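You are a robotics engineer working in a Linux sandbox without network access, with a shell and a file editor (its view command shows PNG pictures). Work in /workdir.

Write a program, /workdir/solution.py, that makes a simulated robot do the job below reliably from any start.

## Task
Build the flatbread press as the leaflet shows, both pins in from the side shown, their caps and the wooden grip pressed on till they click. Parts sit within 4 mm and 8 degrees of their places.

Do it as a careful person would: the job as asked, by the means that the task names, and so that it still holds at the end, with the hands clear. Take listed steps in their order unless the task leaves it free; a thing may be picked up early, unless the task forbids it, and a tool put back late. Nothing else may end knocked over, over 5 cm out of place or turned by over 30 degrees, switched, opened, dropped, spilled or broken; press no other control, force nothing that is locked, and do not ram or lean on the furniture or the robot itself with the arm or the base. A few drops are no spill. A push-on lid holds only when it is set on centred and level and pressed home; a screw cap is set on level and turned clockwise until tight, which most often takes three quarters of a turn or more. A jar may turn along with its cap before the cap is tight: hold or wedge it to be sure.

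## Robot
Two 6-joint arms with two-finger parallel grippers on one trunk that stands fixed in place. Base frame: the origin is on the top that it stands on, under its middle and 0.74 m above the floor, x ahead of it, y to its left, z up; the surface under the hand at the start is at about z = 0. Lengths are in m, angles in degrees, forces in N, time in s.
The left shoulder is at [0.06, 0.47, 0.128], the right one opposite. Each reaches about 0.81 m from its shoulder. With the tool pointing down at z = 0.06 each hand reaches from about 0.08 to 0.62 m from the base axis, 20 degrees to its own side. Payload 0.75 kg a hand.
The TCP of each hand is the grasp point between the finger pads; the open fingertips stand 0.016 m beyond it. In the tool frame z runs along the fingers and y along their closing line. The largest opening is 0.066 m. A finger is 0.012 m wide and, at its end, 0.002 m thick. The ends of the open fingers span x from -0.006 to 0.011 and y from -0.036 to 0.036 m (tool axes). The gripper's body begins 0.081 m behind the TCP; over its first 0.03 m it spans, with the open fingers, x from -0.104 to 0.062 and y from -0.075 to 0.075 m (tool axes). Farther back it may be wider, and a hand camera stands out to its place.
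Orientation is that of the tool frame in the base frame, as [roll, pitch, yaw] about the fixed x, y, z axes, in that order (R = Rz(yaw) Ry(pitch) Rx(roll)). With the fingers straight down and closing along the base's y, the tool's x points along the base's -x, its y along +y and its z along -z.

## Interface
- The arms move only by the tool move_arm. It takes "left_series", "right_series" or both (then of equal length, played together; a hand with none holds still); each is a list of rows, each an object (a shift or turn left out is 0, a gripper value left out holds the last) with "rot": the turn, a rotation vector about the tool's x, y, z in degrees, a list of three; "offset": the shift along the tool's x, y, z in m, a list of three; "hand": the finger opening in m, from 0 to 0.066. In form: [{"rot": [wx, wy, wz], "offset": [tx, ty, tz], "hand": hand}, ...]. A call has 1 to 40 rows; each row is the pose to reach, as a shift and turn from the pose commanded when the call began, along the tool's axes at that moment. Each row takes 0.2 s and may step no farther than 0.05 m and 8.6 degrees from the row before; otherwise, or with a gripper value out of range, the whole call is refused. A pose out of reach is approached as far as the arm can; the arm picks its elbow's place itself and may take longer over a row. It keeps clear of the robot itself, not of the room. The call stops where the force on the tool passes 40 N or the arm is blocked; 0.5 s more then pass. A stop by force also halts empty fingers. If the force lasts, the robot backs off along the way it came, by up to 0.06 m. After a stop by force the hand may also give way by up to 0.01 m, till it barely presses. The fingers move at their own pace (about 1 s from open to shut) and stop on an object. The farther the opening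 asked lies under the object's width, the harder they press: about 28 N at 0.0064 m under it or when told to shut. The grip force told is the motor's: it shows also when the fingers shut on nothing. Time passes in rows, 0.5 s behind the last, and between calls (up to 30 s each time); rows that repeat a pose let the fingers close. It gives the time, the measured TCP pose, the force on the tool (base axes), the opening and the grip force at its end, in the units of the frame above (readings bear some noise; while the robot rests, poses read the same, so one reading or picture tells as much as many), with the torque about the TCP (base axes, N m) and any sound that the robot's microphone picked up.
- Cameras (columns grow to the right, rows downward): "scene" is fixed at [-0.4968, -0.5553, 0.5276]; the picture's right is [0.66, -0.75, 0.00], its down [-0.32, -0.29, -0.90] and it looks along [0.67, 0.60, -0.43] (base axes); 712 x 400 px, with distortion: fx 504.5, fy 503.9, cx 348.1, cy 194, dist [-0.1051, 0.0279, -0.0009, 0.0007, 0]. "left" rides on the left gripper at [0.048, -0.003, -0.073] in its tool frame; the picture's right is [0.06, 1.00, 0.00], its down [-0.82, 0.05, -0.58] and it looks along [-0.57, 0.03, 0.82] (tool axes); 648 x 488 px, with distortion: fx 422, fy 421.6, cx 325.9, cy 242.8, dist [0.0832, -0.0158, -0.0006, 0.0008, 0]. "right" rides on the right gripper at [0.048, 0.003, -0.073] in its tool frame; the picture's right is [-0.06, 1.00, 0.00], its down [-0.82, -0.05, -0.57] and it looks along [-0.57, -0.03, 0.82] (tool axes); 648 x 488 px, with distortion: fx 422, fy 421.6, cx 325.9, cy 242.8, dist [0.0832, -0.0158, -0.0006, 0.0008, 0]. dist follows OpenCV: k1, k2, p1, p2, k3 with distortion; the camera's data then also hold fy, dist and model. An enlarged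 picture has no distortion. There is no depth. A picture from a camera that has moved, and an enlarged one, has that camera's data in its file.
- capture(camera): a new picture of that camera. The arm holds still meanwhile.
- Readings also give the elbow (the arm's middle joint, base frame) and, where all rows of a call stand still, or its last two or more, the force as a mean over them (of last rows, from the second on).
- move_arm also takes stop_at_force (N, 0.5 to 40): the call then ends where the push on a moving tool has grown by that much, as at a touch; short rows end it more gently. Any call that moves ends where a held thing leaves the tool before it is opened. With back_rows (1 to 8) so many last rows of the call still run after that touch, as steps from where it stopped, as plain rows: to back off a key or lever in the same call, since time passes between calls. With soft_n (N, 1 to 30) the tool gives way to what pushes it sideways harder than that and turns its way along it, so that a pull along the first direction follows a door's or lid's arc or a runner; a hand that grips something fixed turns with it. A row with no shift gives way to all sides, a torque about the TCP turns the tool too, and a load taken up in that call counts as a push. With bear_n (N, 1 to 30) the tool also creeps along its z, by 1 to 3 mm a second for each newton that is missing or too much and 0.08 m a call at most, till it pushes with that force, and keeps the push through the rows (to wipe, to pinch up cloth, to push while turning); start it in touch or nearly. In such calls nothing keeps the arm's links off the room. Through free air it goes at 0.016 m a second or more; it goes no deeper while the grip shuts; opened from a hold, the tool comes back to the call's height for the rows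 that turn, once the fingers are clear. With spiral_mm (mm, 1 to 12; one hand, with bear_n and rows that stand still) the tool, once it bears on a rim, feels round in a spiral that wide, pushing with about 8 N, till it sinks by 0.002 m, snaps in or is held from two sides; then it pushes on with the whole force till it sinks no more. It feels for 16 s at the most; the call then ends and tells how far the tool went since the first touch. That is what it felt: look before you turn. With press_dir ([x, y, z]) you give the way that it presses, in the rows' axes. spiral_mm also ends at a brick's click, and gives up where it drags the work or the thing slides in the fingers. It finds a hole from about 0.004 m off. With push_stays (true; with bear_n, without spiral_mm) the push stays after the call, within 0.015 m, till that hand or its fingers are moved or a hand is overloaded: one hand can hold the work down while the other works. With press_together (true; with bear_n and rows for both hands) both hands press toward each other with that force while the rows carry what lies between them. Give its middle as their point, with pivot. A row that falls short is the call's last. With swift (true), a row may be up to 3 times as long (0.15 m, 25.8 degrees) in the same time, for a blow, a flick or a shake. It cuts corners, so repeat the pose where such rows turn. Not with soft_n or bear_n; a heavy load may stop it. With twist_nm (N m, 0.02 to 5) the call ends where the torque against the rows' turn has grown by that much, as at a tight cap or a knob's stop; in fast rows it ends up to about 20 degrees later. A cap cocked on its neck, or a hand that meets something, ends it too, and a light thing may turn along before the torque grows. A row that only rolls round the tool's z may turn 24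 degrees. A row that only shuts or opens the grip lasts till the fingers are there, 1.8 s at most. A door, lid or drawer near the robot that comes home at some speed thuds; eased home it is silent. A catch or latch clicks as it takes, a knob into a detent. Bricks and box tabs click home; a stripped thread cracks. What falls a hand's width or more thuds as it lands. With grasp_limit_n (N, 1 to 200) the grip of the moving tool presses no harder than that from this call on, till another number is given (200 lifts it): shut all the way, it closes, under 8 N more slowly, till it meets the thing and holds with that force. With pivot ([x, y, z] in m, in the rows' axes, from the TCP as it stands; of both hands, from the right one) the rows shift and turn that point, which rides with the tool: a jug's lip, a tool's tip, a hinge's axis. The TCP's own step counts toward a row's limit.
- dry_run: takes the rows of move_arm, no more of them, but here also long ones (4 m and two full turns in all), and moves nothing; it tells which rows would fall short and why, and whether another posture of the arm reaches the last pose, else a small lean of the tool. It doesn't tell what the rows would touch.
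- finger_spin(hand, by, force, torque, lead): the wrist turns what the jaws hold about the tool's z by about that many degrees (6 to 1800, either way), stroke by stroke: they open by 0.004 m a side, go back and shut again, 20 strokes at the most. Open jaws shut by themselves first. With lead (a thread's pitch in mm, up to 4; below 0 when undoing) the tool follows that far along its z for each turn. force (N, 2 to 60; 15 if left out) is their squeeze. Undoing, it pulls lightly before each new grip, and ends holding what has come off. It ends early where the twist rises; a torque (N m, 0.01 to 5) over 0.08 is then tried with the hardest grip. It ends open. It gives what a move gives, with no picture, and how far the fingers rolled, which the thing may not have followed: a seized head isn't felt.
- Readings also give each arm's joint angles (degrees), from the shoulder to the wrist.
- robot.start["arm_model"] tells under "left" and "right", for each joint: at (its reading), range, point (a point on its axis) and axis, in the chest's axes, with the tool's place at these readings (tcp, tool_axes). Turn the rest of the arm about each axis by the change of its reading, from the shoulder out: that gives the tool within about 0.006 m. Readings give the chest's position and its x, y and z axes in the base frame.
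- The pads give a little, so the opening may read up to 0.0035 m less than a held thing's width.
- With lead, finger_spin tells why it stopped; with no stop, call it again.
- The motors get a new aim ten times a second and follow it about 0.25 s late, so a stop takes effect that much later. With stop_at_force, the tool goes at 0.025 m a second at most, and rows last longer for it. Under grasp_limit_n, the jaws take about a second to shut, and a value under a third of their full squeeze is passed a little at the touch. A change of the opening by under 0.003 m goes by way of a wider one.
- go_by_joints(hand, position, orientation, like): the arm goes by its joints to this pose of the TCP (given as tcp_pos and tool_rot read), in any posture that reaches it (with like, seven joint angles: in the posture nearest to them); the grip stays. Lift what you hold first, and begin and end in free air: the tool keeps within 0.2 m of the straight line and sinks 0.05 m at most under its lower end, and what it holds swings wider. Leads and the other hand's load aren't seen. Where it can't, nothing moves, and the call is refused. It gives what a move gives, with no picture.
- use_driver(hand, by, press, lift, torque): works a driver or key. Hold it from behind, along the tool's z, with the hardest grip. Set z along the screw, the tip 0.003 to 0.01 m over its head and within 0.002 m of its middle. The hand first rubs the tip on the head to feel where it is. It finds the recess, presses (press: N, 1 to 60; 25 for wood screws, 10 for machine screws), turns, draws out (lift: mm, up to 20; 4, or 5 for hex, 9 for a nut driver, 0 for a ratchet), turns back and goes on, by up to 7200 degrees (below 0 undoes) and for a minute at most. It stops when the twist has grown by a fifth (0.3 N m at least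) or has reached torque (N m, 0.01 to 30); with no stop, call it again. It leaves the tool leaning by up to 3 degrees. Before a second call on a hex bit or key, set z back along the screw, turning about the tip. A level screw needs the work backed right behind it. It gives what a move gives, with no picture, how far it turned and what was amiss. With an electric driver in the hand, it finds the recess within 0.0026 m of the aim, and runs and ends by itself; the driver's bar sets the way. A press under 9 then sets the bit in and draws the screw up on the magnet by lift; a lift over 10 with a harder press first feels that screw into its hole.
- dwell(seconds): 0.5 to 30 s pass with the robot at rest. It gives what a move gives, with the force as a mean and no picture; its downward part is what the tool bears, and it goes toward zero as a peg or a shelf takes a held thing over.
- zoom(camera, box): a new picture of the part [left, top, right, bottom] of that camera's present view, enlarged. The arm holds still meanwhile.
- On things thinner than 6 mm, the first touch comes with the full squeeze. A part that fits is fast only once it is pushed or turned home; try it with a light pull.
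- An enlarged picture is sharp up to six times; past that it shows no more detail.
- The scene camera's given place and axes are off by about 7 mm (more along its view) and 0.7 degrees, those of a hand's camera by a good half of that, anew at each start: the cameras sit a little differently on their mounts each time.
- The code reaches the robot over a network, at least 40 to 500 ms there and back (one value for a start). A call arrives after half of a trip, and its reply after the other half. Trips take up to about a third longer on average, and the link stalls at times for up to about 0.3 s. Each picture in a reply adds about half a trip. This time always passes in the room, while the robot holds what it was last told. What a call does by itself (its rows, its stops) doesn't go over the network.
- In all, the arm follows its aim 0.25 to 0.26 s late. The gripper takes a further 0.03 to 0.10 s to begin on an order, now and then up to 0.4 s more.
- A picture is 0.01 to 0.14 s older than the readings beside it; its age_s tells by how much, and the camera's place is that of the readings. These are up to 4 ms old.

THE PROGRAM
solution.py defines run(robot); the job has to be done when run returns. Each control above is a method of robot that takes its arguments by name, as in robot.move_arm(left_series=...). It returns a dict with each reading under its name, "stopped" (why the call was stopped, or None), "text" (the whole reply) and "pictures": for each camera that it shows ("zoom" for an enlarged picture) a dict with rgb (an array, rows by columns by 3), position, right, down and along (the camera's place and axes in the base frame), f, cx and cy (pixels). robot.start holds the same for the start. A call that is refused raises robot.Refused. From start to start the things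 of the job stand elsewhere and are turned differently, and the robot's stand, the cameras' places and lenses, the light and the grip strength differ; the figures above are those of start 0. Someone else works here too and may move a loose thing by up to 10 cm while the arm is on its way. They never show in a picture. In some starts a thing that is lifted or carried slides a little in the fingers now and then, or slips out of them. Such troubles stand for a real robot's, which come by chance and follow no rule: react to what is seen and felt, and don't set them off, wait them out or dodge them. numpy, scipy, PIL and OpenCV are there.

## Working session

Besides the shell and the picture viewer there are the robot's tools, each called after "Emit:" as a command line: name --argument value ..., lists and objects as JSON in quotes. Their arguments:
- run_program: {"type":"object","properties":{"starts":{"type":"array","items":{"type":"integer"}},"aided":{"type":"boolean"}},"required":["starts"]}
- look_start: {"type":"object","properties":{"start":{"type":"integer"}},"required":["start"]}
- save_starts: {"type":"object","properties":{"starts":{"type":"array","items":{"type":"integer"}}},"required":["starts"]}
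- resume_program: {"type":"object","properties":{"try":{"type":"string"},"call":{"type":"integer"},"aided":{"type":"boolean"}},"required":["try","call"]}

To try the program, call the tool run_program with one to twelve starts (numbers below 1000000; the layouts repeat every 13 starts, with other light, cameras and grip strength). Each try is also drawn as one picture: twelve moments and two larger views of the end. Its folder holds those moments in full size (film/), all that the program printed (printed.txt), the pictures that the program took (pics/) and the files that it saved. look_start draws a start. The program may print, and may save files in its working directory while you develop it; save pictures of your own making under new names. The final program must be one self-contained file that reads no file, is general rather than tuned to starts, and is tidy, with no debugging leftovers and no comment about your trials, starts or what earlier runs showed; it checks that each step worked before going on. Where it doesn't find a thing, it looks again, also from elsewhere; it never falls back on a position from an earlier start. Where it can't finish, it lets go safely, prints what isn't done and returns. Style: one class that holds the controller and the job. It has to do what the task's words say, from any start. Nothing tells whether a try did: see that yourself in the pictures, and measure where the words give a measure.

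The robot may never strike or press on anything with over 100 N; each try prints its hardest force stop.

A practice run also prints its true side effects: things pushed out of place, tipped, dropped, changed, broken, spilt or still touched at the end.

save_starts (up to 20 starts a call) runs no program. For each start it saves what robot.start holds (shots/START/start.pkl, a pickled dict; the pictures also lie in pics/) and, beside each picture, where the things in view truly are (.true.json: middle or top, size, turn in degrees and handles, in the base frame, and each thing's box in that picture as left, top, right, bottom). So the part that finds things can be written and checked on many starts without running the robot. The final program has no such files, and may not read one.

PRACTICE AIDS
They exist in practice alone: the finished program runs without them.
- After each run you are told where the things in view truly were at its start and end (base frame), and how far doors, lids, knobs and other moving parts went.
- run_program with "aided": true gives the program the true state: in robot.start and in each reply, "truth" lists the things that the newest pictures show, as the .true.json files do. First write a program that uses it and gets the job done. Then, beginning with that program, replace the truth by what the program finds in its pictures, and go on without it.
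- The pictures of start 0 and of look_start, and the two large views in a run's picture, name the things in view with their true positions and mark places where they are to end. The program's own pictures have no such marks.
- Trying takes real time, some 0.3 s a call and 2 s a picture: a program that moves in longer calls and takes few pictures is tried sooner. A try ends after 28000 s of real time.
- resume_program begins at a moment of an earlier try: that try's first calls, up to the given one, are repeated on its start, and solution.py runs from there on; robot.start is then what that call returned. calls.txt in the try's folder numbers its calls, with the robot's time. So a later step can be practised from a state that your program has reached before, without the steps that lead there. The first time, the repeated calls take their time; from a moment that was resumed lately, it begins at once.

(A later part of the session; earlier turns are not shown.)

```bash
cd /workdir; cat src/e_move.py src/f_look.py
```

```text
class PressBuilder:
    """Moves the two arms, keeps track of the parts, and takes the leaflet's steps in their order."""

    def __init__(self, robot):
        self.robot, self.random = robot, np.random.default_rng(0)
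        self.arms = []
        for hand in ("left", "right"):
            chain = make_chain(robot.start, hand)
            mount = inv(chain.tool) @ camera_pose(robot.start["pictures"][hand])
            self.arms.append(Bag(hand=hand, chain=chain, joints=chain.at, aim=chain.at, offsets=np.zeros(6), fix=EYE,
                                 mount=mount, opening=OPEN, load=None, hold=None, bias=EYE, drag=None))
        self.stand = stand_shape([arm.chain for arm in self.arms])
        self.places = {"leaflet": shift(310)}    # till it is seen, the far side of the table is left to the leaflet
        self.floor = 0.07                        # and till the parts are seen, the hands stay over all of them
        self.views, self.table, self.mounted, self.snapped = [], None, [], False
        self.homes, self.lost = {}, {}           # where parts were picked up, and near where missing ones were last
        self.read(robot.start)

    # ------------------------------------------------------------ the arms

    def read(self, reply):
        for arm in self.arms:
            rough = np.array(reply[arm.hand + "_joint angles"])[arm.chain.used] * DEG
            weights = 1 / spread(1, 1)
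            J = weights[:, None] * jacobian(arm.chain, rough)
            miss = weights * to_twist(inv(forward(arm.chain, rough)[0]) @ read_pose(reply, arm.hand))
            arm.joints = rough + np.linalg.solve(J.T @ J + np.eye(6) / DEG ** 2, J.T @ miss)
            arm.width, arm.force = reply[arm.hand + "_grip_width"] / MM, np.array(reply[arm.hand + "_contact_force"])
        for sound in re.findall("snap|click|pop", "".join(re.findall("^heard.*", reply["text"], re.M))):
            self.snapped = sound != "pop"
        return reply

    def other(self, arm):
        return self.arms[arm is self.arms[0]]

    def tool(self, arm, joints=None):
        """Where the hand truly is at these joint readings."""
        return forward(arm.chain, (arm.joints if joints is None else joints) + arm.offsets)[0] @ arm.fix

    def solve(self, arm, goals, near=None):
        """Joint readings for true poses of the hand, and the degrees of freedom left there (below 0: out of reach)."""
        goals = np.asarray(goals) @ inv(arm.fix)
        joints, found = solve_joints(arm.chain, goals, first_guess(arm.chain, goals) if near is None else near + arm.offsets)
        return joints - arm.offsets, np.where(found, freedom(arm.chain, joints - arm.offsets), -99)

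    def limbs(self, arm, joints, opening):
        """The shapes of an arm with their poses; the fingers and their load come first."""
        tool, links = forward(arm.chain, joints + arm.offsets)
        tool = tool @ arm.fix
        load = [(kind(arm.load).form, tool @ arm.hold)] if arm.load else []
        return [(finger_shape(round(opening)), tool)] + load + [(GRIPPER, tool)] + [(bone, links[k]) for k, bone in arm.chain.bones]

    def clearance(self, arm, joints, opening=None, slack=0, touch=(), skip=(), partner=None):
        """Free millimetres round the arm in each posture; fingers and load get some slack, and may touch some things."""
        limbs = self.limbs(arm, np.atleast_2d(joints), arm.width if opening is None else opening)
        points = np.concatenate([apply(T, form.skin) for form, T in limbs], 1)
        tips = np.arange(points.shape[1]) < sum(len(form.skin) for form, _ in limbs[:2 if arm.load else 1])
        other = self.other(arm)
        things = [("robot", *limb) for limb in [(self.stand, EYE)] + (self.limbs(other, other.joints, other.width) if partner is None else partner)]
        things += [(name, kind(name).form, T) for name, T in self.places.items() if name not in (arm.load, *skip)]
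        flat = points.reshape(-1, 3)
        gaps = [("table", flat[:, 2] - self.floor)] + [(name, gap(form, T, flat)) for name, form, T in things]
        return np.min([free.reshape(points.shape[:2]) / MM + tips * (99 if name in touch else slack) for name, free in gaps], (0, 2))

    def send(self, aims, pace=30, rest=0, **options):
        """Leads the motors' aims along paths of joint angles, given as (arm, path); pace is in mm for each row."""
        tracks = []
        for arm, path in aims:
            path = np.vstack([arm.aim, path])
            poses = forward(arm.chain, path)[0]
            distance, angle = apart(poses[:-1], poses[1:])
            tracks.append((arm, path, np.r_[0, np.cumsum(np.maximum(distance / pace, angle / min(7, pace)) + 1e-9)]))
        count = int(max(marks[-1] for _, _, marks in tracks)) + 1
        shares = np.minimum(np.arange(1, count + rest + 1) / count, 1)
        for chunk in np.array_split(shares, len(shares) // 41 + 1):
            series = {}
            for arm, path, marks in tracks:
                steps = np.array([np.interp(chunk * marks[-1], marks, column) for column in path.T]).T
                twists = to_twist(inv(forward(arm.chain, arm.aim)[0]) @ forward(arm.chain, steps)[0])
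                series[arm.hand + "_series"] = [{"offset": v[:3].tolist(), "rot": (v[3:] / DEG).tolist(),
                                                 "hand": float(arm.opening * MM)} for v in twists]
                arm.aim = steps[-1]
            reply = self.read(self.robot.move_arm(**series, **options))
            if reply["stopped"]:
                for arm, _ in aims:
                    arm.aim = arm.joints
                return False
        return True

    def follow(self, arm, path, pace=30, **options):
        """Takes the joints along a path, with the aim led ahead by the joints' play."""
        lead, aims = arm.aim - arm.joints, []
        for before, joints in zip(np.vstack([arm.joints, path]), path):
            lead = np.clip(lead + (joints - before) * PLAY / (0.08 * DEG), -PLAY, PLAY)
            aims.append(joints + lead)
        done, arm.drag = self.send([(arm, np.array(aims))], pace, **options), None
        arm.aim = arm.joints + np.clip(arm.aim - arm.joints, -PLAY, PLAY)
        return done

    def trace(self, arm, poses, joints):
        """The joint path through a row of poses, or None where it leaves the arm's reach."""
        path = []
        for T in poses:
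            joints, free = self.solve(arm, T, joints)
            if free < -6:
                return None
            path.append(joints)

    def glide(self, arm, goal, pace=15, **options):
        """Moves the hand straight to a pose."""
        start = self.tool(arm)
        twist = to_twist(inv(start) @ goal)
        count = int(max(apart(start, goal)) / 8) + 1
        path = self.trace(arm, [start @ from_twist(twist * k / count) for k in range(1, count + 1)], arm.joints)
        if path is None:
            raise RuntimeError(f"the {arm.hand} hand can't reach where it has to go")
        return self.follow(arm, path, pace, **options)

    def inch(self, arm, point, goal):
        """One fine step that brings a point of the hand toward a place.

        Each joint's lead and play are kept as a cloud of guesses, which every step's outcome narrows.
        """
        if arm.drag is None:
            play = PLAY * np.exp(self.random.normal(0.12, 0.25, (500, 6)))
            lead = play * np.clip((arm.aim - arm.joints) / PLAY + self.random.normal(0, 0.4, play.shape), -1, 1)
            arm.drag = Bag(play=play, offset=lead - arm.aim + arm.joints)
        drag, aimed = arm.drag, forward(arm.chain, arm.aim)[0]
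        lead, here = drag.offset + arm.aim - arm.joints, apply(self.tool(arm), point)
        per_shift = inv(jacobian(arm.chain, arm.aim))[:, :3] @ aimed[:3, :3].T * MM
        per_turn = (apply(self.tool(arm, arm.joints + 1e-4 * np.eye(6)), [point])[:, 0] - here) / 1e-4 / MM
        step = (goal - here) / MM
        for scatter in (6, 2.5, 1, 0.4):
            steps = step + np.vstack([np.zeros(3), self.random.normal(0, scatter, (300, 3))])
            turns = yielded(lead[:60] + (steps @ per_shift.T)[:, None], drag.play[:60], 1.6)
            misses = turns.mean(1) @ per_turn - (goal - here) / MM
            step = steps[np.argmin((misses ** 2).sum(1) + 0.4 * turns.var(1) @ (per_turn ** 2).sum(1) + 3e-4 * (steps ** 2).sum(1))]
        before, aim = arm.joints, solve_joints(arm.chain, shift(*step) @ aimed, arm.aim)[0]
        done = self.send([(arm, aim[None])], rest=2)
        surprise = (arm.joints - before - yielded(drag.offset + aim - before, drag.play, 1.6)) / (np.array([3, 3, 7, 5, 7, 5]) * 0.01 * DEG)
        for j, weights in enumerate((1 + surprise.T ** 2 / 6) ** -3.5):
            kept = self.random.choice(len(weights), len(weights), p=weights / weights.sum())
            drag.offset[:, j], drag.play[:, j] = drag.offset[kept, j], drag.play[kept, j]
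        drag.offset += self.random.normal(0, 0.025 * DEG, lead.shape)
        drag.play *= np.exp(self.random.normal(0, 0.03, lead.shape))
        return done

    def settle(self, arm, goal, within=1.0, point=np.zeros(3), tries=10):
        """Moves straight to a pose, and corrects till a point of the hand is within so many mm of its place."""
        for attempt in range(tries):
            distance, angle = apart(self.tool(arm) @ pose(point), goal @ pose(point))
            if attempt < 2 and (distance > 6 or angle > 1.0):
                done = self.glide(arm, goal, rest=2)
            elif distance > within:
                done = self.inch(arm, point, apply(goal, point))
            else:
                return True
            if not done:
                break
        return False

    def rise(self, arm, height, pace=20):
        return self.glide(arm, shift(z=height) @ self.tool(arm), pace)

    def set_fingers(self, arm, opening, **options):
        arm.opening = min(opening, OPEN)
        self.send([(arm, arm.aim[None])], **options)

    def routes(self, arm, goal):
        """Ways to a posture as rows of corners, from the plainest to ever wider detours."""
        def raised(joints, height):
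            lifted, free = self.solve(arm, shift(z=height) @ self.tool(arm, joints), joints)
            return lifted if free > 0 else joints
        yield [goal]
        for first, last in ((50, 0), (0, 50), (50, 50), (110, 50), (50, 110), (120, 120)):
            yield [raised(arm.joints, first), raised(goal, last), goal]
        for width in np.linspace(5, 35, 60):
            first, last = raised(arm.joints, self.random.uniform(0, 120)), raised(goal, self.random.uniform(0, 120))
            middle = (first + last) / 2 + (self.random.normal(size=6) * (1, 0.6, 0.6, 0.3, 0.5, 2) - (0, 0.5, 0, 0, 0, 0)) * width * DEG
            if freedom(arm.chain, middle) > 0:
                yield [first, middle, last, goal]

    def travel(self, arm, goal, opening=None):
        """Takes the arm to a posture by a way that keeps clear of all that is known."""
        if opening is not None and opening < arm.opening:
            self.set_fingers(arm, opening)
        for _ in range(3):
            need = min(22, self.clearance(arm, [arm.joints, goal]).min()) - 3
            best = (-np.inf, None)
            for corners in self.routes(arm, goal):
                free = self.clearance(arm, between(np.array([arm.joints, *corners]), 2.5)).min()
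                best = max(best, (free, corners), key=lambda option: option[0])
                if free >= need:
                    break
            if best[0] < min(need, 6):
                break
            corners = [b for a, b in zip([arm.joints] + best[1], best[1]) if np.abs(b - a).max() > 1e-4]
            if all(self.follow(arm, between(np.array([arm.joints, corner]))[1:], 22 if arm.load else 35, rest=2) for corner in corners):
                if opening is not None and opening > arm.opening:
                    self.set_fingers(arm, opening)
                return
            self.check_load(arm)
            self.rise(arm, 20)
        raise RuntimeError(f"the {arm.hand} arm finds no clear way")

    def check_load(self, arm):
        if arm.load and arm.width < kind(arm.load).width - 7:
            name, arm.load = arm.load, None
            self.lost[name] = apply(self.tool(arm) @ arm.hold, np.array(kind(name).middle) * MM) * (1, 1, 0)
            raise RuntimeError(f"the {name} slipped out of the fingers")

    def choose(self, arm, goals, costs, need=20, test=None, **how):
        """Of many poses of the hand, the index and posture of a cheap one that is in reach and clear; or None."""
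        joints, free = self.solve(arm, goals)
        costs = costs + np.maximum(0, 20 - free) / 10 + np.abs(joints - arm.joints).max(1) / (400 * DEG)
        order = [k for k in np.argsort(costs) if free[k] > 4]
        for first in range(0, len(order), 12):
            batch = order[first:first + 12]
            for k, free_mm in zip(batch, self.clearance(arm, joints[batch], **how)):
                if free_mm >= need and (test is None or test(k, joints[k])):
                    return k, joints[k]
        return None

    def park(self, arm):
        """Raises the hand and takes it to its own side."""
        x, y, _ = arm.chain.points[0]
        spots = list(product((0.22, 0.16), (0.1, 0, -0.1), (0.2, 0.26)))
        goals = [pose((x + ahead, y - np.sign(y) * inward, z)) @ pointing(-60 * np.sign(y)) for ahead, inward, z in spots]
        found = self.choose(arm, goals, np.arange(len(goals)) * 0.3, need=30)
        if found:
            self.travel(arm, found[1])

    # ------------------------------------------------------------ looking

    def shoot(self, arm, target=None, span=None):
        """A view from the hand's camera; with a target, enlarged to a span in mm around it."""
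        picture = None
        if target is not None:
            lens = make_view(self.robot.start["pictures"][arm.hand], arm.hand, arm.mount)
            point = apply(inv(self.tool(arm) @ arm.mount), target)
            size = np.array(lens.size)
            half = size / size[1] * max(lens.focal[0] * span * MM / 2 / max(point[2], 0.03), size[1] / 8)
            if half[1] < 0.42 * size[1]:
                centre = np.clip(project(lens, point), half, size - half)
                box = np.r_[centre - half, centre + half].round().astype(int).tolist()
                picture = self.robot.zoom(camera=arm.hand, box=box)["pictures"]["zoom"]
        if picture is None:
            picture = self.robot.capture(camera=arm.hand)["pictures"][arm.hand]
        return make_view(picture, arm.hand, arm.mount, arm=arm, joints=arm.joints, width=arm.width)

    def face(self, arm, target, distance, wish, test=None):
        """Brings the hand's camera to look at a point, from about a wished (heading or headings, tilt)."""
        stances = np.array(list(product(range(-180, 180, 15), (-25, -10, 5, 20, 35), (1, 1.25))))
        ray = apply(arm.mount, [(0, -0.18 * far * distance, far * distance) for far in stances[:, 2]])
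        goals = np.array([pose(target) @ pointing(heading, tilt) @ pose(-point) for (heading, tilt, _), point in zip(stances, ray)])
        costs = np.abs(wrap(stances[:, :1] - wish[0])).min(1) / 30 + np.abs(stances[:, 1] - wish[1]) / 20 + 4 * stances[:, 2]
        found = self.choose(arm, goals, costs, need=25, test=test, opening=None if arm.load else OPEN)
        if found:
            self.travel(arm, found[1], None if arm.load else OPEN)
        return bool(found)

    def camera(self, view):
        return self.tool(view.arm, view.joints) @ view.mount

    def screens(self, view):
        """What the hand that took a view hides of it."""
        return [(view.rig, finger_shape(round(view.width)), 1.5 * MM)]

    def hunt(self, view, name, place, turns, radius, loose=spread(1, 0.25), least=0.3):
        """Seeks a part near a place in a view, turned by any of the given angles and shifted by up to a radius in mm.

        Gives the share of its outline that is in sight and that matches, and its pose as seen from the hand.
        """
        part, tool, best = kind(name), self.tool(view.arm, view.joints), None
        form, middle = press_shape(tuple(self.mounted)) if name == "base" and self.mounted else part.form, np.array(part.middle) * MM
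        scale = view.focal[0] * MM / max(apply(inv(tool @ view.mount) @ place, middle)[2], 0.05)
        grain = max(1 / scale, np.clip(part.size / 80, 0.7, 2.5))
        maps, view.bodies = edge_maps(view, grain * scale), [(name, form, None)] + self.screens(view)
        fingers = [(finger_shape(round(view.width)), inv(view.mount), 1.5 * MM)]
        ties = [(view.rig, None, tool, loose)]
        for reach in (radius, 4 * grain):
            camera, centre, scored = tool @ view.mount, apply(place, middle), []
            for angle in turns:
                guess = pose(centre) @ turn("z", angle) @ pose(-centre) @ place
                edge = outline(form, view, inv(camera) @ guess, fingers, 100)
                if edge.share > least:
                    slide, score = best_slide(maps, grain * scale, [edge], reach * scale)
                    moved = onto_level(view, camera, project(view, apply(inv(camera), centre)) + slide, centre[2])[0][0]
                    scored.append((score * edge.share ** 0.3, pose(moved - centre) @ guess))
            starts = []
            for angle in (0, 160, 9, 9):
                starts += [guess for _, guess in sorted(scored, key=lambda entry: -entry[0])
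                           if all(apart(guess, other)[1] > angle for other in starts)][:1]
            for guess in starts:
                fit = fit_poses({view.rig: camera @ inv(view.mount), name: guess}, [view], ties + [(name, None, guess, lying(guess))],
                                np.array([4, 2.5, 1.5, 0.8]) * grain)
                seen = inv(fit.poses[view.rig]) @ fit.poses[name]
                share = outline(form, view, inv(view.mount) @ seen, fingers).share
                if best is None or match(fit, view, name) * share ** 0.2 > best.match * best.share ** 0.2:
                    best = Bag(match=match(fit, view, name), share=share, seen=seen, place=self.tool(view.arm, view.joints) @ seen)
                    tool, place = fit.poses[view.rig], fit.poses[name]
            if best is None or best.match < 0.35:
                break
        return best

    def spot(self, view, name, loose=spread(1, 0.25)):
        """All the places at which a view shows a part of this kind, wherever they are."""
        part = kind(name)
        spots = patches(view, self.camera(view), kind("plate") if name == "base" and self.mounted else part)
        finds = [self.hunt(view, name, on_table(x, y, 0) @ shift(-part.middle[0]) @ rest,
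                           range(0, 360, 4 if part.size > 100 else 10), 6 + part.size / 6, loose)
                 for x, y, _ in spots for rest in part.rests[:None if name in self.homes else 1]]
        return sorted((find for find in finds if find and find.match > part.match and find.share > 0.55), key=lambda find: -find.match)

    def gauge_camera(self, arm, views):
        """Finds how the camera sits on the hand, from the fingers' outlines at several openings."""
        for view in views:
            view.bodies = [("fingers", fingertip_shape(view.width), None)]
        ties = [(arm.hand, None, EYE, spread(0.01, 0.01)), ("fingers", None, EYE, spread(5, 0.25))]
        best, fingers = 0.88, None
        for depth, aside, ahead in product((0, -6, 6), (0, -4, 4), (0, -3, 3)):
            fit = fit_poses({arm.hand: EYE, "fingers": shift(ahead - 0.7 * depth, aside, depth)}, views, ties, (8, 5, 3, 2, 1))
            if match(fit, views[0], "fingers") > best:
                best, fingers = match(fit, views[0], "fingers"), fit.poses["fingers"]
            if best > 0.95:
                break
        if fingers is not None:
            arm.mount = inv(fingers) @ arm.mount
        return fingers is not None

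    def gauge_joints(self, sights):
        """Finds the errors of the joints' readings from sights (view, base as seen from the hand); gives the worst miss."""
        def misses(x):
            for arm, mine in zip(self.arms, x[:24].reshape(2, 12)):
                arm.offsets, arm.fix = mine[:6], from_twist(mine[6:])
            self.places["base"] = base = on_table(x[24], x[25], x[26] / DEG)
            errors = [to_twist(inv(base) @ self.tool(view.arm, view.joints) @ seen) / spread(0.8, 0.3) for view, seen in sights]
            return np.r_[np.ravel(errors), x[:24] / np.tile(np.r_[np.ones(6) * 3 * DEG, spread(1.5, 0.6)], 2)]

        base = self.places["base"]
        x = least_squares(misses, np.r_[np.zeros(24), base[:2, 3], yaw_of(base) * DEG], loss="soft_l1", f_scale=2, x_scale=0.01).x
        return np.abs(misses(x)[:-24]).reshape(-1, 6).max(1)

    def look_for_base(self, arm, round_):
        """Gauges the hand's camera over the middle of the table, and finds the base from there."""
        side = np.sign(arm.chain.points[0, 1])
        gauged = False
        for x, y, heading in ((0.19, 0.04, -90), (0.2, -0.06, -60), (0.17, 0.14, -120), (0.26, 0.04, -30), (0.1, 0.1, -150)):
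            if self.face(arm, (x, y * side, 0), 0.36, ((heading + 25 * round_) * side, -10)):
                views = [self.shoot(arm)]
                if not gauged:
                    self.set_fingers(arm, 24, rest=3)
                    gauged = self.gauge_camera(arm, views + [self.shoot(arm)])
                    views[0].mount = arm.mount
                finds = self.spot(views[0], "base", spread(10, 4)) if gauged else []
                if finds and finds[0].match > 0.78:
                    self.places["base"] = finds[0].place
                    return views[0], finds[0].seen
        raise RuntimeError("the base is not found")

    def calibrate(self):
        """Looks at the base from many postures of both arms, to learn where the hands truly are."""
        for round_ in range(3):
            sights = []
            for arm in self.arms:
                side = np.sign(arm.chain.points[0, 1])
                sights.append(self.look_for_base(arm, round_))
                for heading, tilt, distance in ((-15, -10, 0.28), (-50, 5, 0.26), (-90, -25, 0.26), (-125, 20, 0.27),
                                                (-165, -10, 0.28), (-75, 20, 0.3), (-140, -10, 0.3), (-35, -10, 0.3)):
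                    if sum(view.arm is arm for view, _ in sights) < 6 and self.face(
                            arm, apply(self.places["base"], (0, 0, 0.03)), distance, (heading * side, tilt)):
                        view = self.shoot(arm)
                        self.views.append(view)
                        for find in self.spot(view, "base", spread(8, 3))[:1]:
                            if find.match > 0.78:
                                sights.append((view, find.seen))
                                self.places["base"] = find.place
                self.park(arm)
            misses = self.gauge_joints(sights)
            good = [sight for sight, miss in zip(sights, misses) if miss < 3.5]
            if all(sum(view.arm is arm for view, _ in good) >= 5 for arm in self.arms):
                self.gauge_joints(good)
                return
        raise RuntimeError("the views of the base don't agree")

    def note(self, name, finds):
        """Enters found parts under the names of their kind that have no place yet."""
        for find in finds:
            known = [T for other, T in self.places.items() if other.split()[-1] == name]
            wanted = [other for other in PARTS if other.split()[-1] == name and other not in self.places]
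            centre = apply(find.place, np.array(kind(name).middle) * MM)
            clear = all(gap(kind(other).form, self.places[other], centre[None] + (0, 0, 0.004))[0] > 0
                        for other in ("leaflet", "rest", "base") if other in self.places and other != name and (name, other) != ("pin", "rest"))
            if wanted and clear and self.on_top(centre) and all(norm(T[:2, 3] - find.place[:2, 3]) > 0.017 for T in known):
                self.places[wanted[0]] = find.place

    def on_top(self, points, margin=0.0):
        """Whether points lie over the table, by a margin."""
        return (np.atleast_2d(points)[:, :2] @ self.table[:, :2].T + self.table[:, 2]).max() < -margin

    def stations(self, arm):
        """Points of the table on an arm's side that a search looks at, each with a heading."""
        side = np.sign(arm.chain.points[0, 1])
        return [((x, y * side, 0), heading * side) for x, y, heading in (
            (0.27, 0.19, -20), (0.22, 0.34, -75), (0.04, 0.27, -100), (0.12, 0.16, -90),
            (0.16, 0.27, 20), (0.02, 0.14, -150), (0.33, 0.3, -120), (0.2, 0.02, -90), (0.08, 0.3, -30))]

    def survey(self):
        """Maps the table, the leaflet's stand and all the loose parts."""
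        fresh = []
        for arm in self.arms:
            for target, heading in self.stations(arm)[:4]:
                if self.face(arm, target, 0.33, (heading, -10)):
                    fresh.append(self.shoot(arm))
            self.park(arm)
        bare = np.max([bare_table(view, self.camera(view)) for view in self.views + fresh], 0).astype(np.float32)
        self.table = ConvexHull(TABLE_GRID[cv2.morphologyEx(bare, cv2.MORPH_OPEN, np.ones((5, 5))) > 0.5][:, :2]).equations
        self.places["leaflet"] = leaflet_place(bare)
        for name in ("plate", "lever", "pin", "cap", "grip"):
            finds = [find for view in fresh for find in self.spot(view, name)]
            self.note(name, sorted(finds, key=lambda find: -find.match * find.share))
            if name == "pin":
                self.search("low pin")
                self.search("high pin")
                first, second = self.places["low pin"], self.places["high pin"]
                self.places["rest"] = on_table(*(first + second)[:2, 3] / 2, yaw_of(first + second), 0.016)
        for name in PARTS:
            self.search(name)
        self.floor, self.views = 0.0, []

    def search(self, name, near=None):
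        """Looks from place after place for a part whose place isn't known, first round where it was last."""
        spots = [(arm, *station) for arm in self.arms for station in self.stations(arm)[::-1]]
        if near is not None:
            arm = min(self.arms, key=lambda arm: norm(arm.chain.points[0] - near) + bool(arm.load))
            spots.sort(key=lambda spot: (spot[0] is not arm, norm(near - spot[1])))
            spots = [(arm, near, heading) for heading in (-60 * np.sign(arm.chain.points[0, 1]), -130 * np.sign(arm.chain.points[0, 1]))] + spots
        for arm, target, heading in spots:
            if name in self.places:
                return
            if not arm.load and self.face(arm, target, 0.3, (heading, -10)):
                self.note(name.split()[-1], self.spot(self.shoot(arm), name))
        if name not in self.places:
            raise RuntimeError(f"the {name} is not found")

    def inspect(self, arm, name):
        """Takes a close, whole look at a loose part, and finds it anew if it has gone."""
        part = kind(name)
        for attempt in range(6):
            place = self.places[name]
            centre = apply(place, np.array(part.middle) * MM)
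            lens = make_view(self.robot.start["pictures"][arm.hand], arm.hand, arm.mount)

            def whole(_, joints):
                camera = inv(self.tool(arm, joints) @ arm.mount)
                screens = [(finger_shape(OPEN), inv(arm.mount), 4 * MM), (self.stand, camera, 0)]
                return outline(part.form, lens, camera @ place, screens, 80).share > (0.97 if attempt < 3 else 0.8)

            across = 90 if part.size > 100 else 0
            heading = min((yaw_of(place) + across + flip + 25 * (attempt % 3) * (-1) ** attempt for flip in (0, 180)),
                          key=lambda h: abs(wrap(h + 70 * np.sign(arm.chain.points[0, 1]))))
            if not self.face(arm, centre, 0.16 + part.size * 0.45 * MM, (heading, 5), whole):
                continue
            view = self.shoot(arm, centre, part.size + 55)
            find = self.hunt(view, name, place, range(0, 360, 4 if part.size > 100 else 10), 14 + part.size / 8)
            if find and find.match > part.match and find.share > 0.8:
                self.places[name] = find.place
                if name.split()[-1] not in ("cap", "grip"):
                    return
                half = np.max(part.form.skin[:, 0]) / MM
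                bored = shows_bore(view, find.seen, half)
                if bored is not None:
                    if (bored > 4) != ((inv(find.seen) @ view.mount)[0, 3] > 0):
                        self.places[name] = find.place @ turn("z", 180)
                    return
            else:
                del self.places[name]
                self.search(name, centre)
        raise RuntimeError(f"the {name} can't be made out")
```

```bash
cd /workdir; cat src/g_hold.py src/h_site.py
```

```text
    def watch(self, arm, focus, span, helper=None, subjects=()):
        """Fits the press and what the hands hold to close pictures of a point; all places then hold for this arm as it reads.

        Mounted parts named as subjects are sought each on its own. Gives each part's counts of matched and of all edge points.
        """
        eyes = [arm] + ([helper] if helper else [])
        views = [self.shoot(eye, apply(inv(eye.bias), focus), span) for eye in eyes]
        base, press = self.places["base"], ["base"] + self.mounted
        poses = {name: self.places[name] for name in press}
        ties = [("base", None, on_table(*base[:2, 3], yaw_of(base)), spread((10, 10, 0.5), (0.3, 0.3, 4)))]
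        ties += [(name, *MATES[name], handling(name).play) for name in self.mounted]
        bodies, groups = [(name, kind(name).form, None) for name in press], [press] + [[name] for name in subjects]
        for hand in self.arms:
            poses[hand.hand] = hand.bias @ self.tool(hand)
            ties.append((hand.hand, None, self.tool(hand), spread(3, 0.5)))
            bodies.append((hand.hand, finger_shape(round(hand.width)), 1.5 * MM))
            if hand.load and hand in eyes:
                poses[hand.load] = poses[hand.hand] @ hand.hold
                ties.append((hand.load, hand.hand, hand.hold, spread((2, 0.7, 2), (1, 4, 1.5))))
                bodies.append((hand.load, kind(hand.load).form, None))
                groups.append([hand.load])
        for view in views:
            view.bodies = bodies
        fit = self.fit_scene(poses, views, ties, groups)
        frame = self.tool(arm) @ inv(fit.poses[arm.hand])
        for name in press:
            self.places[name] = frame @ fit.poses[name]
        for hand in eyes:
            hand.bias = frame @ fit.poses[hand.hand] @ inv(self.tool(hand))
            if hand.load:
                hand.hold = inv(fit.poses[hand.hand]) @ fit.poses[hand.load]
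        return {name: sum(fit.counts[view.rig, name] for view in views) for name in press}

    def fit_scene(self, poses, views, ties, groups):
        """Fits all poses; where a group of bodies matches a view badly, it slides and shakes that group and tries again."""
        def matches(fit):
            counts = np.array([sum(fit.counts[view.rig, name] for name in names) for view, names in pairs])
            return (counts[:, 0] + 5) / (counts[:, 1] + 6)

        pairs, best = list(product(views, groups)), fit_poses(poses, views, ties, (4, 2.5, 1.3, 0.7))
        for attempt in range(12):
            if matches(best).min() > 0.83 - 0.022 * attempt:
                break
            view, names = pairs[matches(best).argmin()]
            start = dict(best.poses if attempt % 2 else poses)
            pivot = start[names[0]] @ (EYE if names[0] == "base" else shift(*handling(names[0]).pads))
            shake = spread((3, 3, 2), (0, 0, 2.5)) if names[0] == "base" else spread((3, 0, 3), (0, 7, 0))
            moved = pivot @ from_twist(self.random.normal(0, shake) * (attempt > 1)) @ inv(pivot)
            moved = pose(best_shift(view, {**start, **{name: moved @ start[name] for name in names}}, names, 14)) @ moved
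            if names[0] == "base":
                carried = [view.rig] + [name for name, parent, _, _ in ties if parent == view.rig]
                start.update({name: inv(moved) @ start[name] for name in carried})
            else:
                start[names[0]] = moved @ start[names[0]]
            best = max(best, fit_poses(start, views, ties, (4, 2.5, 2, 1.3, 0.7)), key=lambda fit: matches(fit).sum())
        for (_, names), share in zip(pairs, matches(best)):
            if share < 0.57 and names[0] not in self.mounted:
                raise RuntimeError(f"the {names[0]} isn't seen where it should be")
        return best

    # ------------------------------------------------------------ holding

    def access(self, arm, name, grasps, place=None):
        """How freely the hand gets at a part with each grasp: in mm of room, or half degrees of the joints."""
        hands = (self.places[name] if place is None else place) @ np.array(grasps)
        joints, free = self.solve(arm, np.concatenate([hands, hands @ shift(z=-40)]))
        skip = (name, "rest") if "pin" in name else (name,)
        room = self.clearance(arm, joints, min(kind(name).width + 18, OPEN), 6, ("table",), skip, [])
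        return np.minimum(2 * free, room).reshape(2, -1).min(0)

    def take(self, arm, name, chosen):
        """Closes the fingers on a part that stands or lies still; tells whether it was there and is held."""
        part, back = kind(name), shift(z=-40)
        opening = min(part.width + 18, OPEN)
        self.travel(arm, self.solve(arm, self.places[name] @ chosen @ back)[0], OPEN)
        self.settle(arm, self.places[name] @ chosen @ back, 3)
        view = self.shoot(arm, apply(self.places[name] @ chosen, PAD[:3, 3]), min(part.size + 30, 130))
        find = self.hunt(view, name, self.places[name], (-6, -3, 0, 3, 6), 9, least=0.1)
        if not find or find.match < part.match:
            return False
        self.places[name] = find.place
        arm.opening = opening
        self.settle(arm, find.place @ chosen @ shift(z=-26), 1.5)
        self.settle(arm, find.place @ chosen, 0.8)
        hold = inv(self.tool(arm)) @ find.place
        self.set_fingers(arm, 0)
        if abs(arm.width - part.width + 1) > 3.5:
            self.set_fingers(arm, opening)
            self.glide(arm, self.tool(arm) @ back)
            return False
        arm.load, arm.hold = name, shift(y=-apply(hold, apply(chosen, PAD[:3, 3]))[1] / MM) @ hold
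        return True

    def relax(self, *arms):
        """Brings the aims back to where the joints are, so that the hands neither push nor creep."""
        self.send([(arm, arm.joints[None]) for arm in arms], 6, rest=1)

    def release(self, arm):
        """Opens the fingers, and draws the hand back."""
        self.places[arm.load] = self.tool(arm) @ arm.hold
        self.set_fingers(arm, arm.width + 14)
        arm.load = None
        self.glide(arm, self.tool(arm) @ shift(z=-40))

    def put_back(self, arm):
        """Lays the load down where it was first picked up."""
        goal = self.homes[arm.load] @ inv(arm.hold)
        self.rise(arm, 25, 10)
        self.travel(arm, self.solve(arm, shift(z=45) @ goal)[0])
        for height in (12, 4, 1):
            self.settle(arm, shift(z=height) @ goal, 1.2, arm.hold[:3, 3], 5)
        self.release(arm)

    def lean(self, arm, joints, push, point=PAD[:3, 3]):
        """How far the aim must lead the soft joints for a point of the hand to push with a force (N, base axes)."""
        force = self.tool(arm, joints)[:3, :3].T @ push
        return jacobian(arm.chain, joints).T @ np.r_[force, np.cross(point, force)] / STIFFNESS

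    def haul(self, arm, end, turned, driven):
        """Turns or drives the base, which the hand holds by a fork."""
        start = self.tool(arm) @ arm.hold
        start = on_table(*start[:2, 3], yaw_of(start))
        poses = np.array([start @ stroke(end, turned * s, driven * s) @ inv(arm.hold) for s in np.linspace(0, 1, 13)])
        path = self.trace(arm, poses[1:], arm.joints)
        if path is not None:
            pushes = unit(np.diff(apply(poses, PAD[None, :3, 3])[:, 0], axis=0)) * (4 if turned else 14)
            self.send([(arm, path + [self.lean(arm, joints, push) for joints, push in zip(path, pushes)])], 6, rest=2)
            self.relax(arm)

    # ------------------------------------------------------------ where the press is built

    def worker(self, name):
        """The arm that mounts a part: the caps and the plate are left to the arm on the far side from the pins."""
        pins = self.arms[int(self.places["rest"][1, 3] < 0)]
        return self.other(pins) if name == "plate" or "cap" in name else pins

    def margins(self, arm, name, bases, hands, opening, held=None):
        """For each place of the base and each pose of the hand at it, how freely the arm gets there when it is a part's turn."""
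        joints, free = self.solve(arm, (bases[:, None] @ hands).reshape(-1, 4, 4))
        ghost = Bag(**{**vars(arm), "load": None if held is None else name, "hold": held})
        for batch in np.array_split(np.flatnonzero(free > 0), (free > 0).sum() // 200 + 1):
            if len(batch):
                room = self.clearance(ghost, joints[batch], opening, 8, ("table",), PARTS[:PARTS.index(name) + 1], [])
                free[batch] = np.minimum(2 * free[batch], room)
        return free.reshape(len(bases), -1)

    def ways(self, name, bases, grasps):
        """The margins with which a part can be mounted, for each place of the base, each grasp and each roll."""
        arm, how, result = self.worker(name), handling(name), []
        seats = np.array([SEATS[name] @ turn("x", roll) for roll in how.rolls])
        if "cap" in name:
            braces = np.array([SEATS[MATES[name][0]] @ brace for _, brace in BRACES])
            backed = self.margins(self.other(arm), name, bases, braces, NARROW)
        for chosen in grasps:
            ends = [self.margins(arm, name, bases, seats @ short_of(name, distance) @ chosen, kind(name).width, inv(chosen))
                    for distance in (0, how.mouth + 14)]
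            if "cap" in name:
                between_hands = np.array([gap(GRIPPER, hand, apply(braces, GRIPPER.skin).reshape(-1, 3)).reshape(len(braces), -1).min(1)
                                          for hand in seats @ chosen]) / MM
                ends.append(np.minimum(backed[:, None], 1.5 * between_hands).max(2))
            result.append(np.min(ends, 0))
        return np.stack(result, 1)

    def rate(self, bases, least=0):
        """The margins with which all that is left can be mounted at places of the base; those under the least are rough."""
        rating = np.full(len(bases), 26.0)
        for name in ("high pin", "low pin", "grip", "lever", "plate", "high cap", "low cap"):
            alive = rating > least
            if alive.any() and name not in self.mounted:
                grasps = grasps_of(name)[{"pin": slice(2, 3), "cap": slice(1, 2)}.get(name.split()[-1], slice(4))]
                rating[alive] = np.minimum(rating[alive], self.ways(name, bases[alive], grasps).max((1, 2)))
        return rating

    def distances(self, height):
        """A function that tells how many mm points lie from the nearest thing, the press aside, that reaches a height."""
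        grid = np.mgrid[-60:120, -90:90].transpose(1, 2, 0).reshape(-1, 2) * 5 * MM
        things = [(self.stand, EYE)] + [(kind(name).form, T) for name, T in self.places.items() if name not in ("base", *self.mounted)]
        free = np.min([gap(form, T, np.c_[grid, np.full(len(grid), height)]) for form, T in things], 0) > 3 * MM
        table = 5 * cv2.distanceTransform(free.reshape(180, 180).astype(np.uint8), cv2.DIST_L2, cv2.DIST_MASK_PRECISE)
        return lambda points: sample(table, (points[..., 1::-1] - grid[0, ::-1]) / (5 * MM))

    def elbow_room(self, distances, bases, overhang=-60):
        """Free mm round the base at each of its places, which must also keep it on the table."""
        points = apply(bases, np.array([(0, 0, 0), (FORK, 0, 0), (-FORK, 0, 0)]) * MM)
        edge = -(points[..., :2] @ self.table[:, :2].T + self.table[:, 2]).max(-1) / MM
        return np.minimum(distances(points) - (80, 24, 24), edge - (60, overhang, overhang)).min(1)

    def sites(self):
        """The nearest places of the base that suit the job even if they are missed a little, and their margin."""
        bases = np.array([on_table(x, y, yaw) for x in np.arange(0.14, 0.31, 0.02) for y in np.arange(-0.12, 0.13, 0.02)
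                          for yaw in range(0, 360, 10)])
        bases = bases[np.argsort(np.sum(apart(self.places["base"], bases), 0))]
        room = self.elbow_room(self.distances(0.012), bases, 5)
        misses = np.array([shift(x, y) @ turn("z", yaw) for x, y, yaw in ((6, 6, 4), (6, -6, -4), (-6, 6, -4), (-6, -6, 4))])
        for least in (22, 15, 8):
            roomy, found = bases[room > least + 4], []
            for batch in np.array_split(roomy, len(roomy) // 80 + 1):
                good = batch[self.rate(batch, least) > least][:8]
                shaken = self.rate((good[:, None] @ misses).reshape(-1, 4, 4), least - 4)
                found += list(good[shaken.reshape(-1, 4).min(1) > least - 4])
                if len(found) > 7:
                    break
            if len(found) > 1:
                return np.array(found), least
        raise RuntimeError("there is no room to build the press")

    def strokes_to(self, sites, barred):
        """A cheap row of strokes (fork, degrees, mm) that drags the base to one of the sites, not begun by a barred fork."""
        low, tall, start = self.distances(0.012), self.distances(0.11), self.places["base"]
        moves = [(end, *move) for end in (1, -1) for move in ((10, 0), (-10, 0), (0, 14), (0, -14))]
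        steps, ends = np.array([stroke(*move) for move in moves]), np.array([move[0] for move in moves])
        need, yaws = min(14, self.elbow_room(low, start[None])[0] - 2), np.array([yaw_of(site) for site in sites])
        queue, seen = [(0, 0, 0, start, [])], set()
        while queue:
            _, _, cost, base, done = heappop(queue)
            key = (*(base[:2, 3] / (8 * MM)).round(), round(yaw_of(base) / 10), done and done[-1][0] or 0)
            if key in seen:
                continue
            seen.add(key)
            turns, distance = np.abs(wrap(yaws - yaw_of(base))), norm(sites[:, :2, 3] - base[:2, 3], axis=1) / MM
            if done and ((turns < 6) & (distance < 8)).any():
                return done
            room = self.elbow_room(low, base @ steps)
            forks = (base @ np.concatenate([steps, [EYE] * 8]) @ np.c_[np.r_[ends, ends] * FORK * MM, np.zeros((16, 2)), np.ones(16)][..., None])
            handy = tall(forks[None, :, :, 0]).reshape(2, 8).min(0)
            for k in np.flatnonzero((room > need) & (handy > 72)):
                if done or ends[k] not in barred:
                    change = 0 if done and done[-1] == moves[k] else 1 if done and done[-1][0] == ends[k] else 5
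                    total = cost + 1 + change + max(0, 28 - room[k]) / 8 + max(0, 95 - handy[k]) / 15
                    heappush(queue, (total + 1.5 * np.maximum(turns / 10, distance / 14).min(), len(seen) * 8 + k, total,
                                     base @ steps[k], done + [moves[k]]))
        raise RuntimeError("the base can't be brought to a place where the press can be built")

    def drag(self, strokes):
        """Takes the base by a fork, and does as many of the first strokes as one grasp allows; tells whether it did any."""
        end, best = strokes[0][0], (0,)
        strokes = list(takewhile(lambda move: move[0] == end, strokes))[:8]
        course = np.array(list(accumulate([stroke(*move) for move in strokes], np.matmul, initial=self.places["base"])))
        for arm, heading, tilt in product(self.arms, (0, 180), (0, 15, -15)):
            chosen = grasp((end * FORK, 0, 32 if end > 0 else 48), heading, tilt)
            joints, free = self.solve(arm, course @ chosen)
            room = np.minimum(2 * free, self.clearance(arm, joints, 50, 8, ("table",), ("base",)))
            count = len(list(takewhile(bool, (room > 10) & (np.abs(np.diff(joints, axis=0, prepend=joints[:1])).max(1) < 1)))) - 1
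            if count > 0 and self.access(arm, "base", [chosen])[0] > 8:
                best = max(best, (count + min(room[:count + 1].min(), 30) / 15 - abs(tilt) / 20, count, arm, chosen), key=lambda option: option[0])
        if not best[0]:
            return False
        _, count, arm, chosen = best
        if self.take(arm, "base", chosen):
            for move, same in groupby(strokes[:count]):
                self.haul(arm, end, *np.multiply(move[1:], len(list(same))))
            self.release(arm)
        self.inspect(arm, "base")
        self.park(arm)
        return True

    def set_base(self):
        """Drags the base till it stands where both arms can do all the steps."""
        sites, margin = self.sites()
        barred = []
        for attempt in range(14):
            base = self.places["base"][None]
            if min(self.rate(base)[0], self.elbow_room(self.distances(0.012), base, 0)[0]) > margin * (0.85 - attempt / 30):
                return
            strokes = self.strokes_to(sites, barred)
            barred = [] if self.drag(strokes) else barred + [strokes[0][0]]
        raise RuntimeError("the base doesn't come to its place")
```

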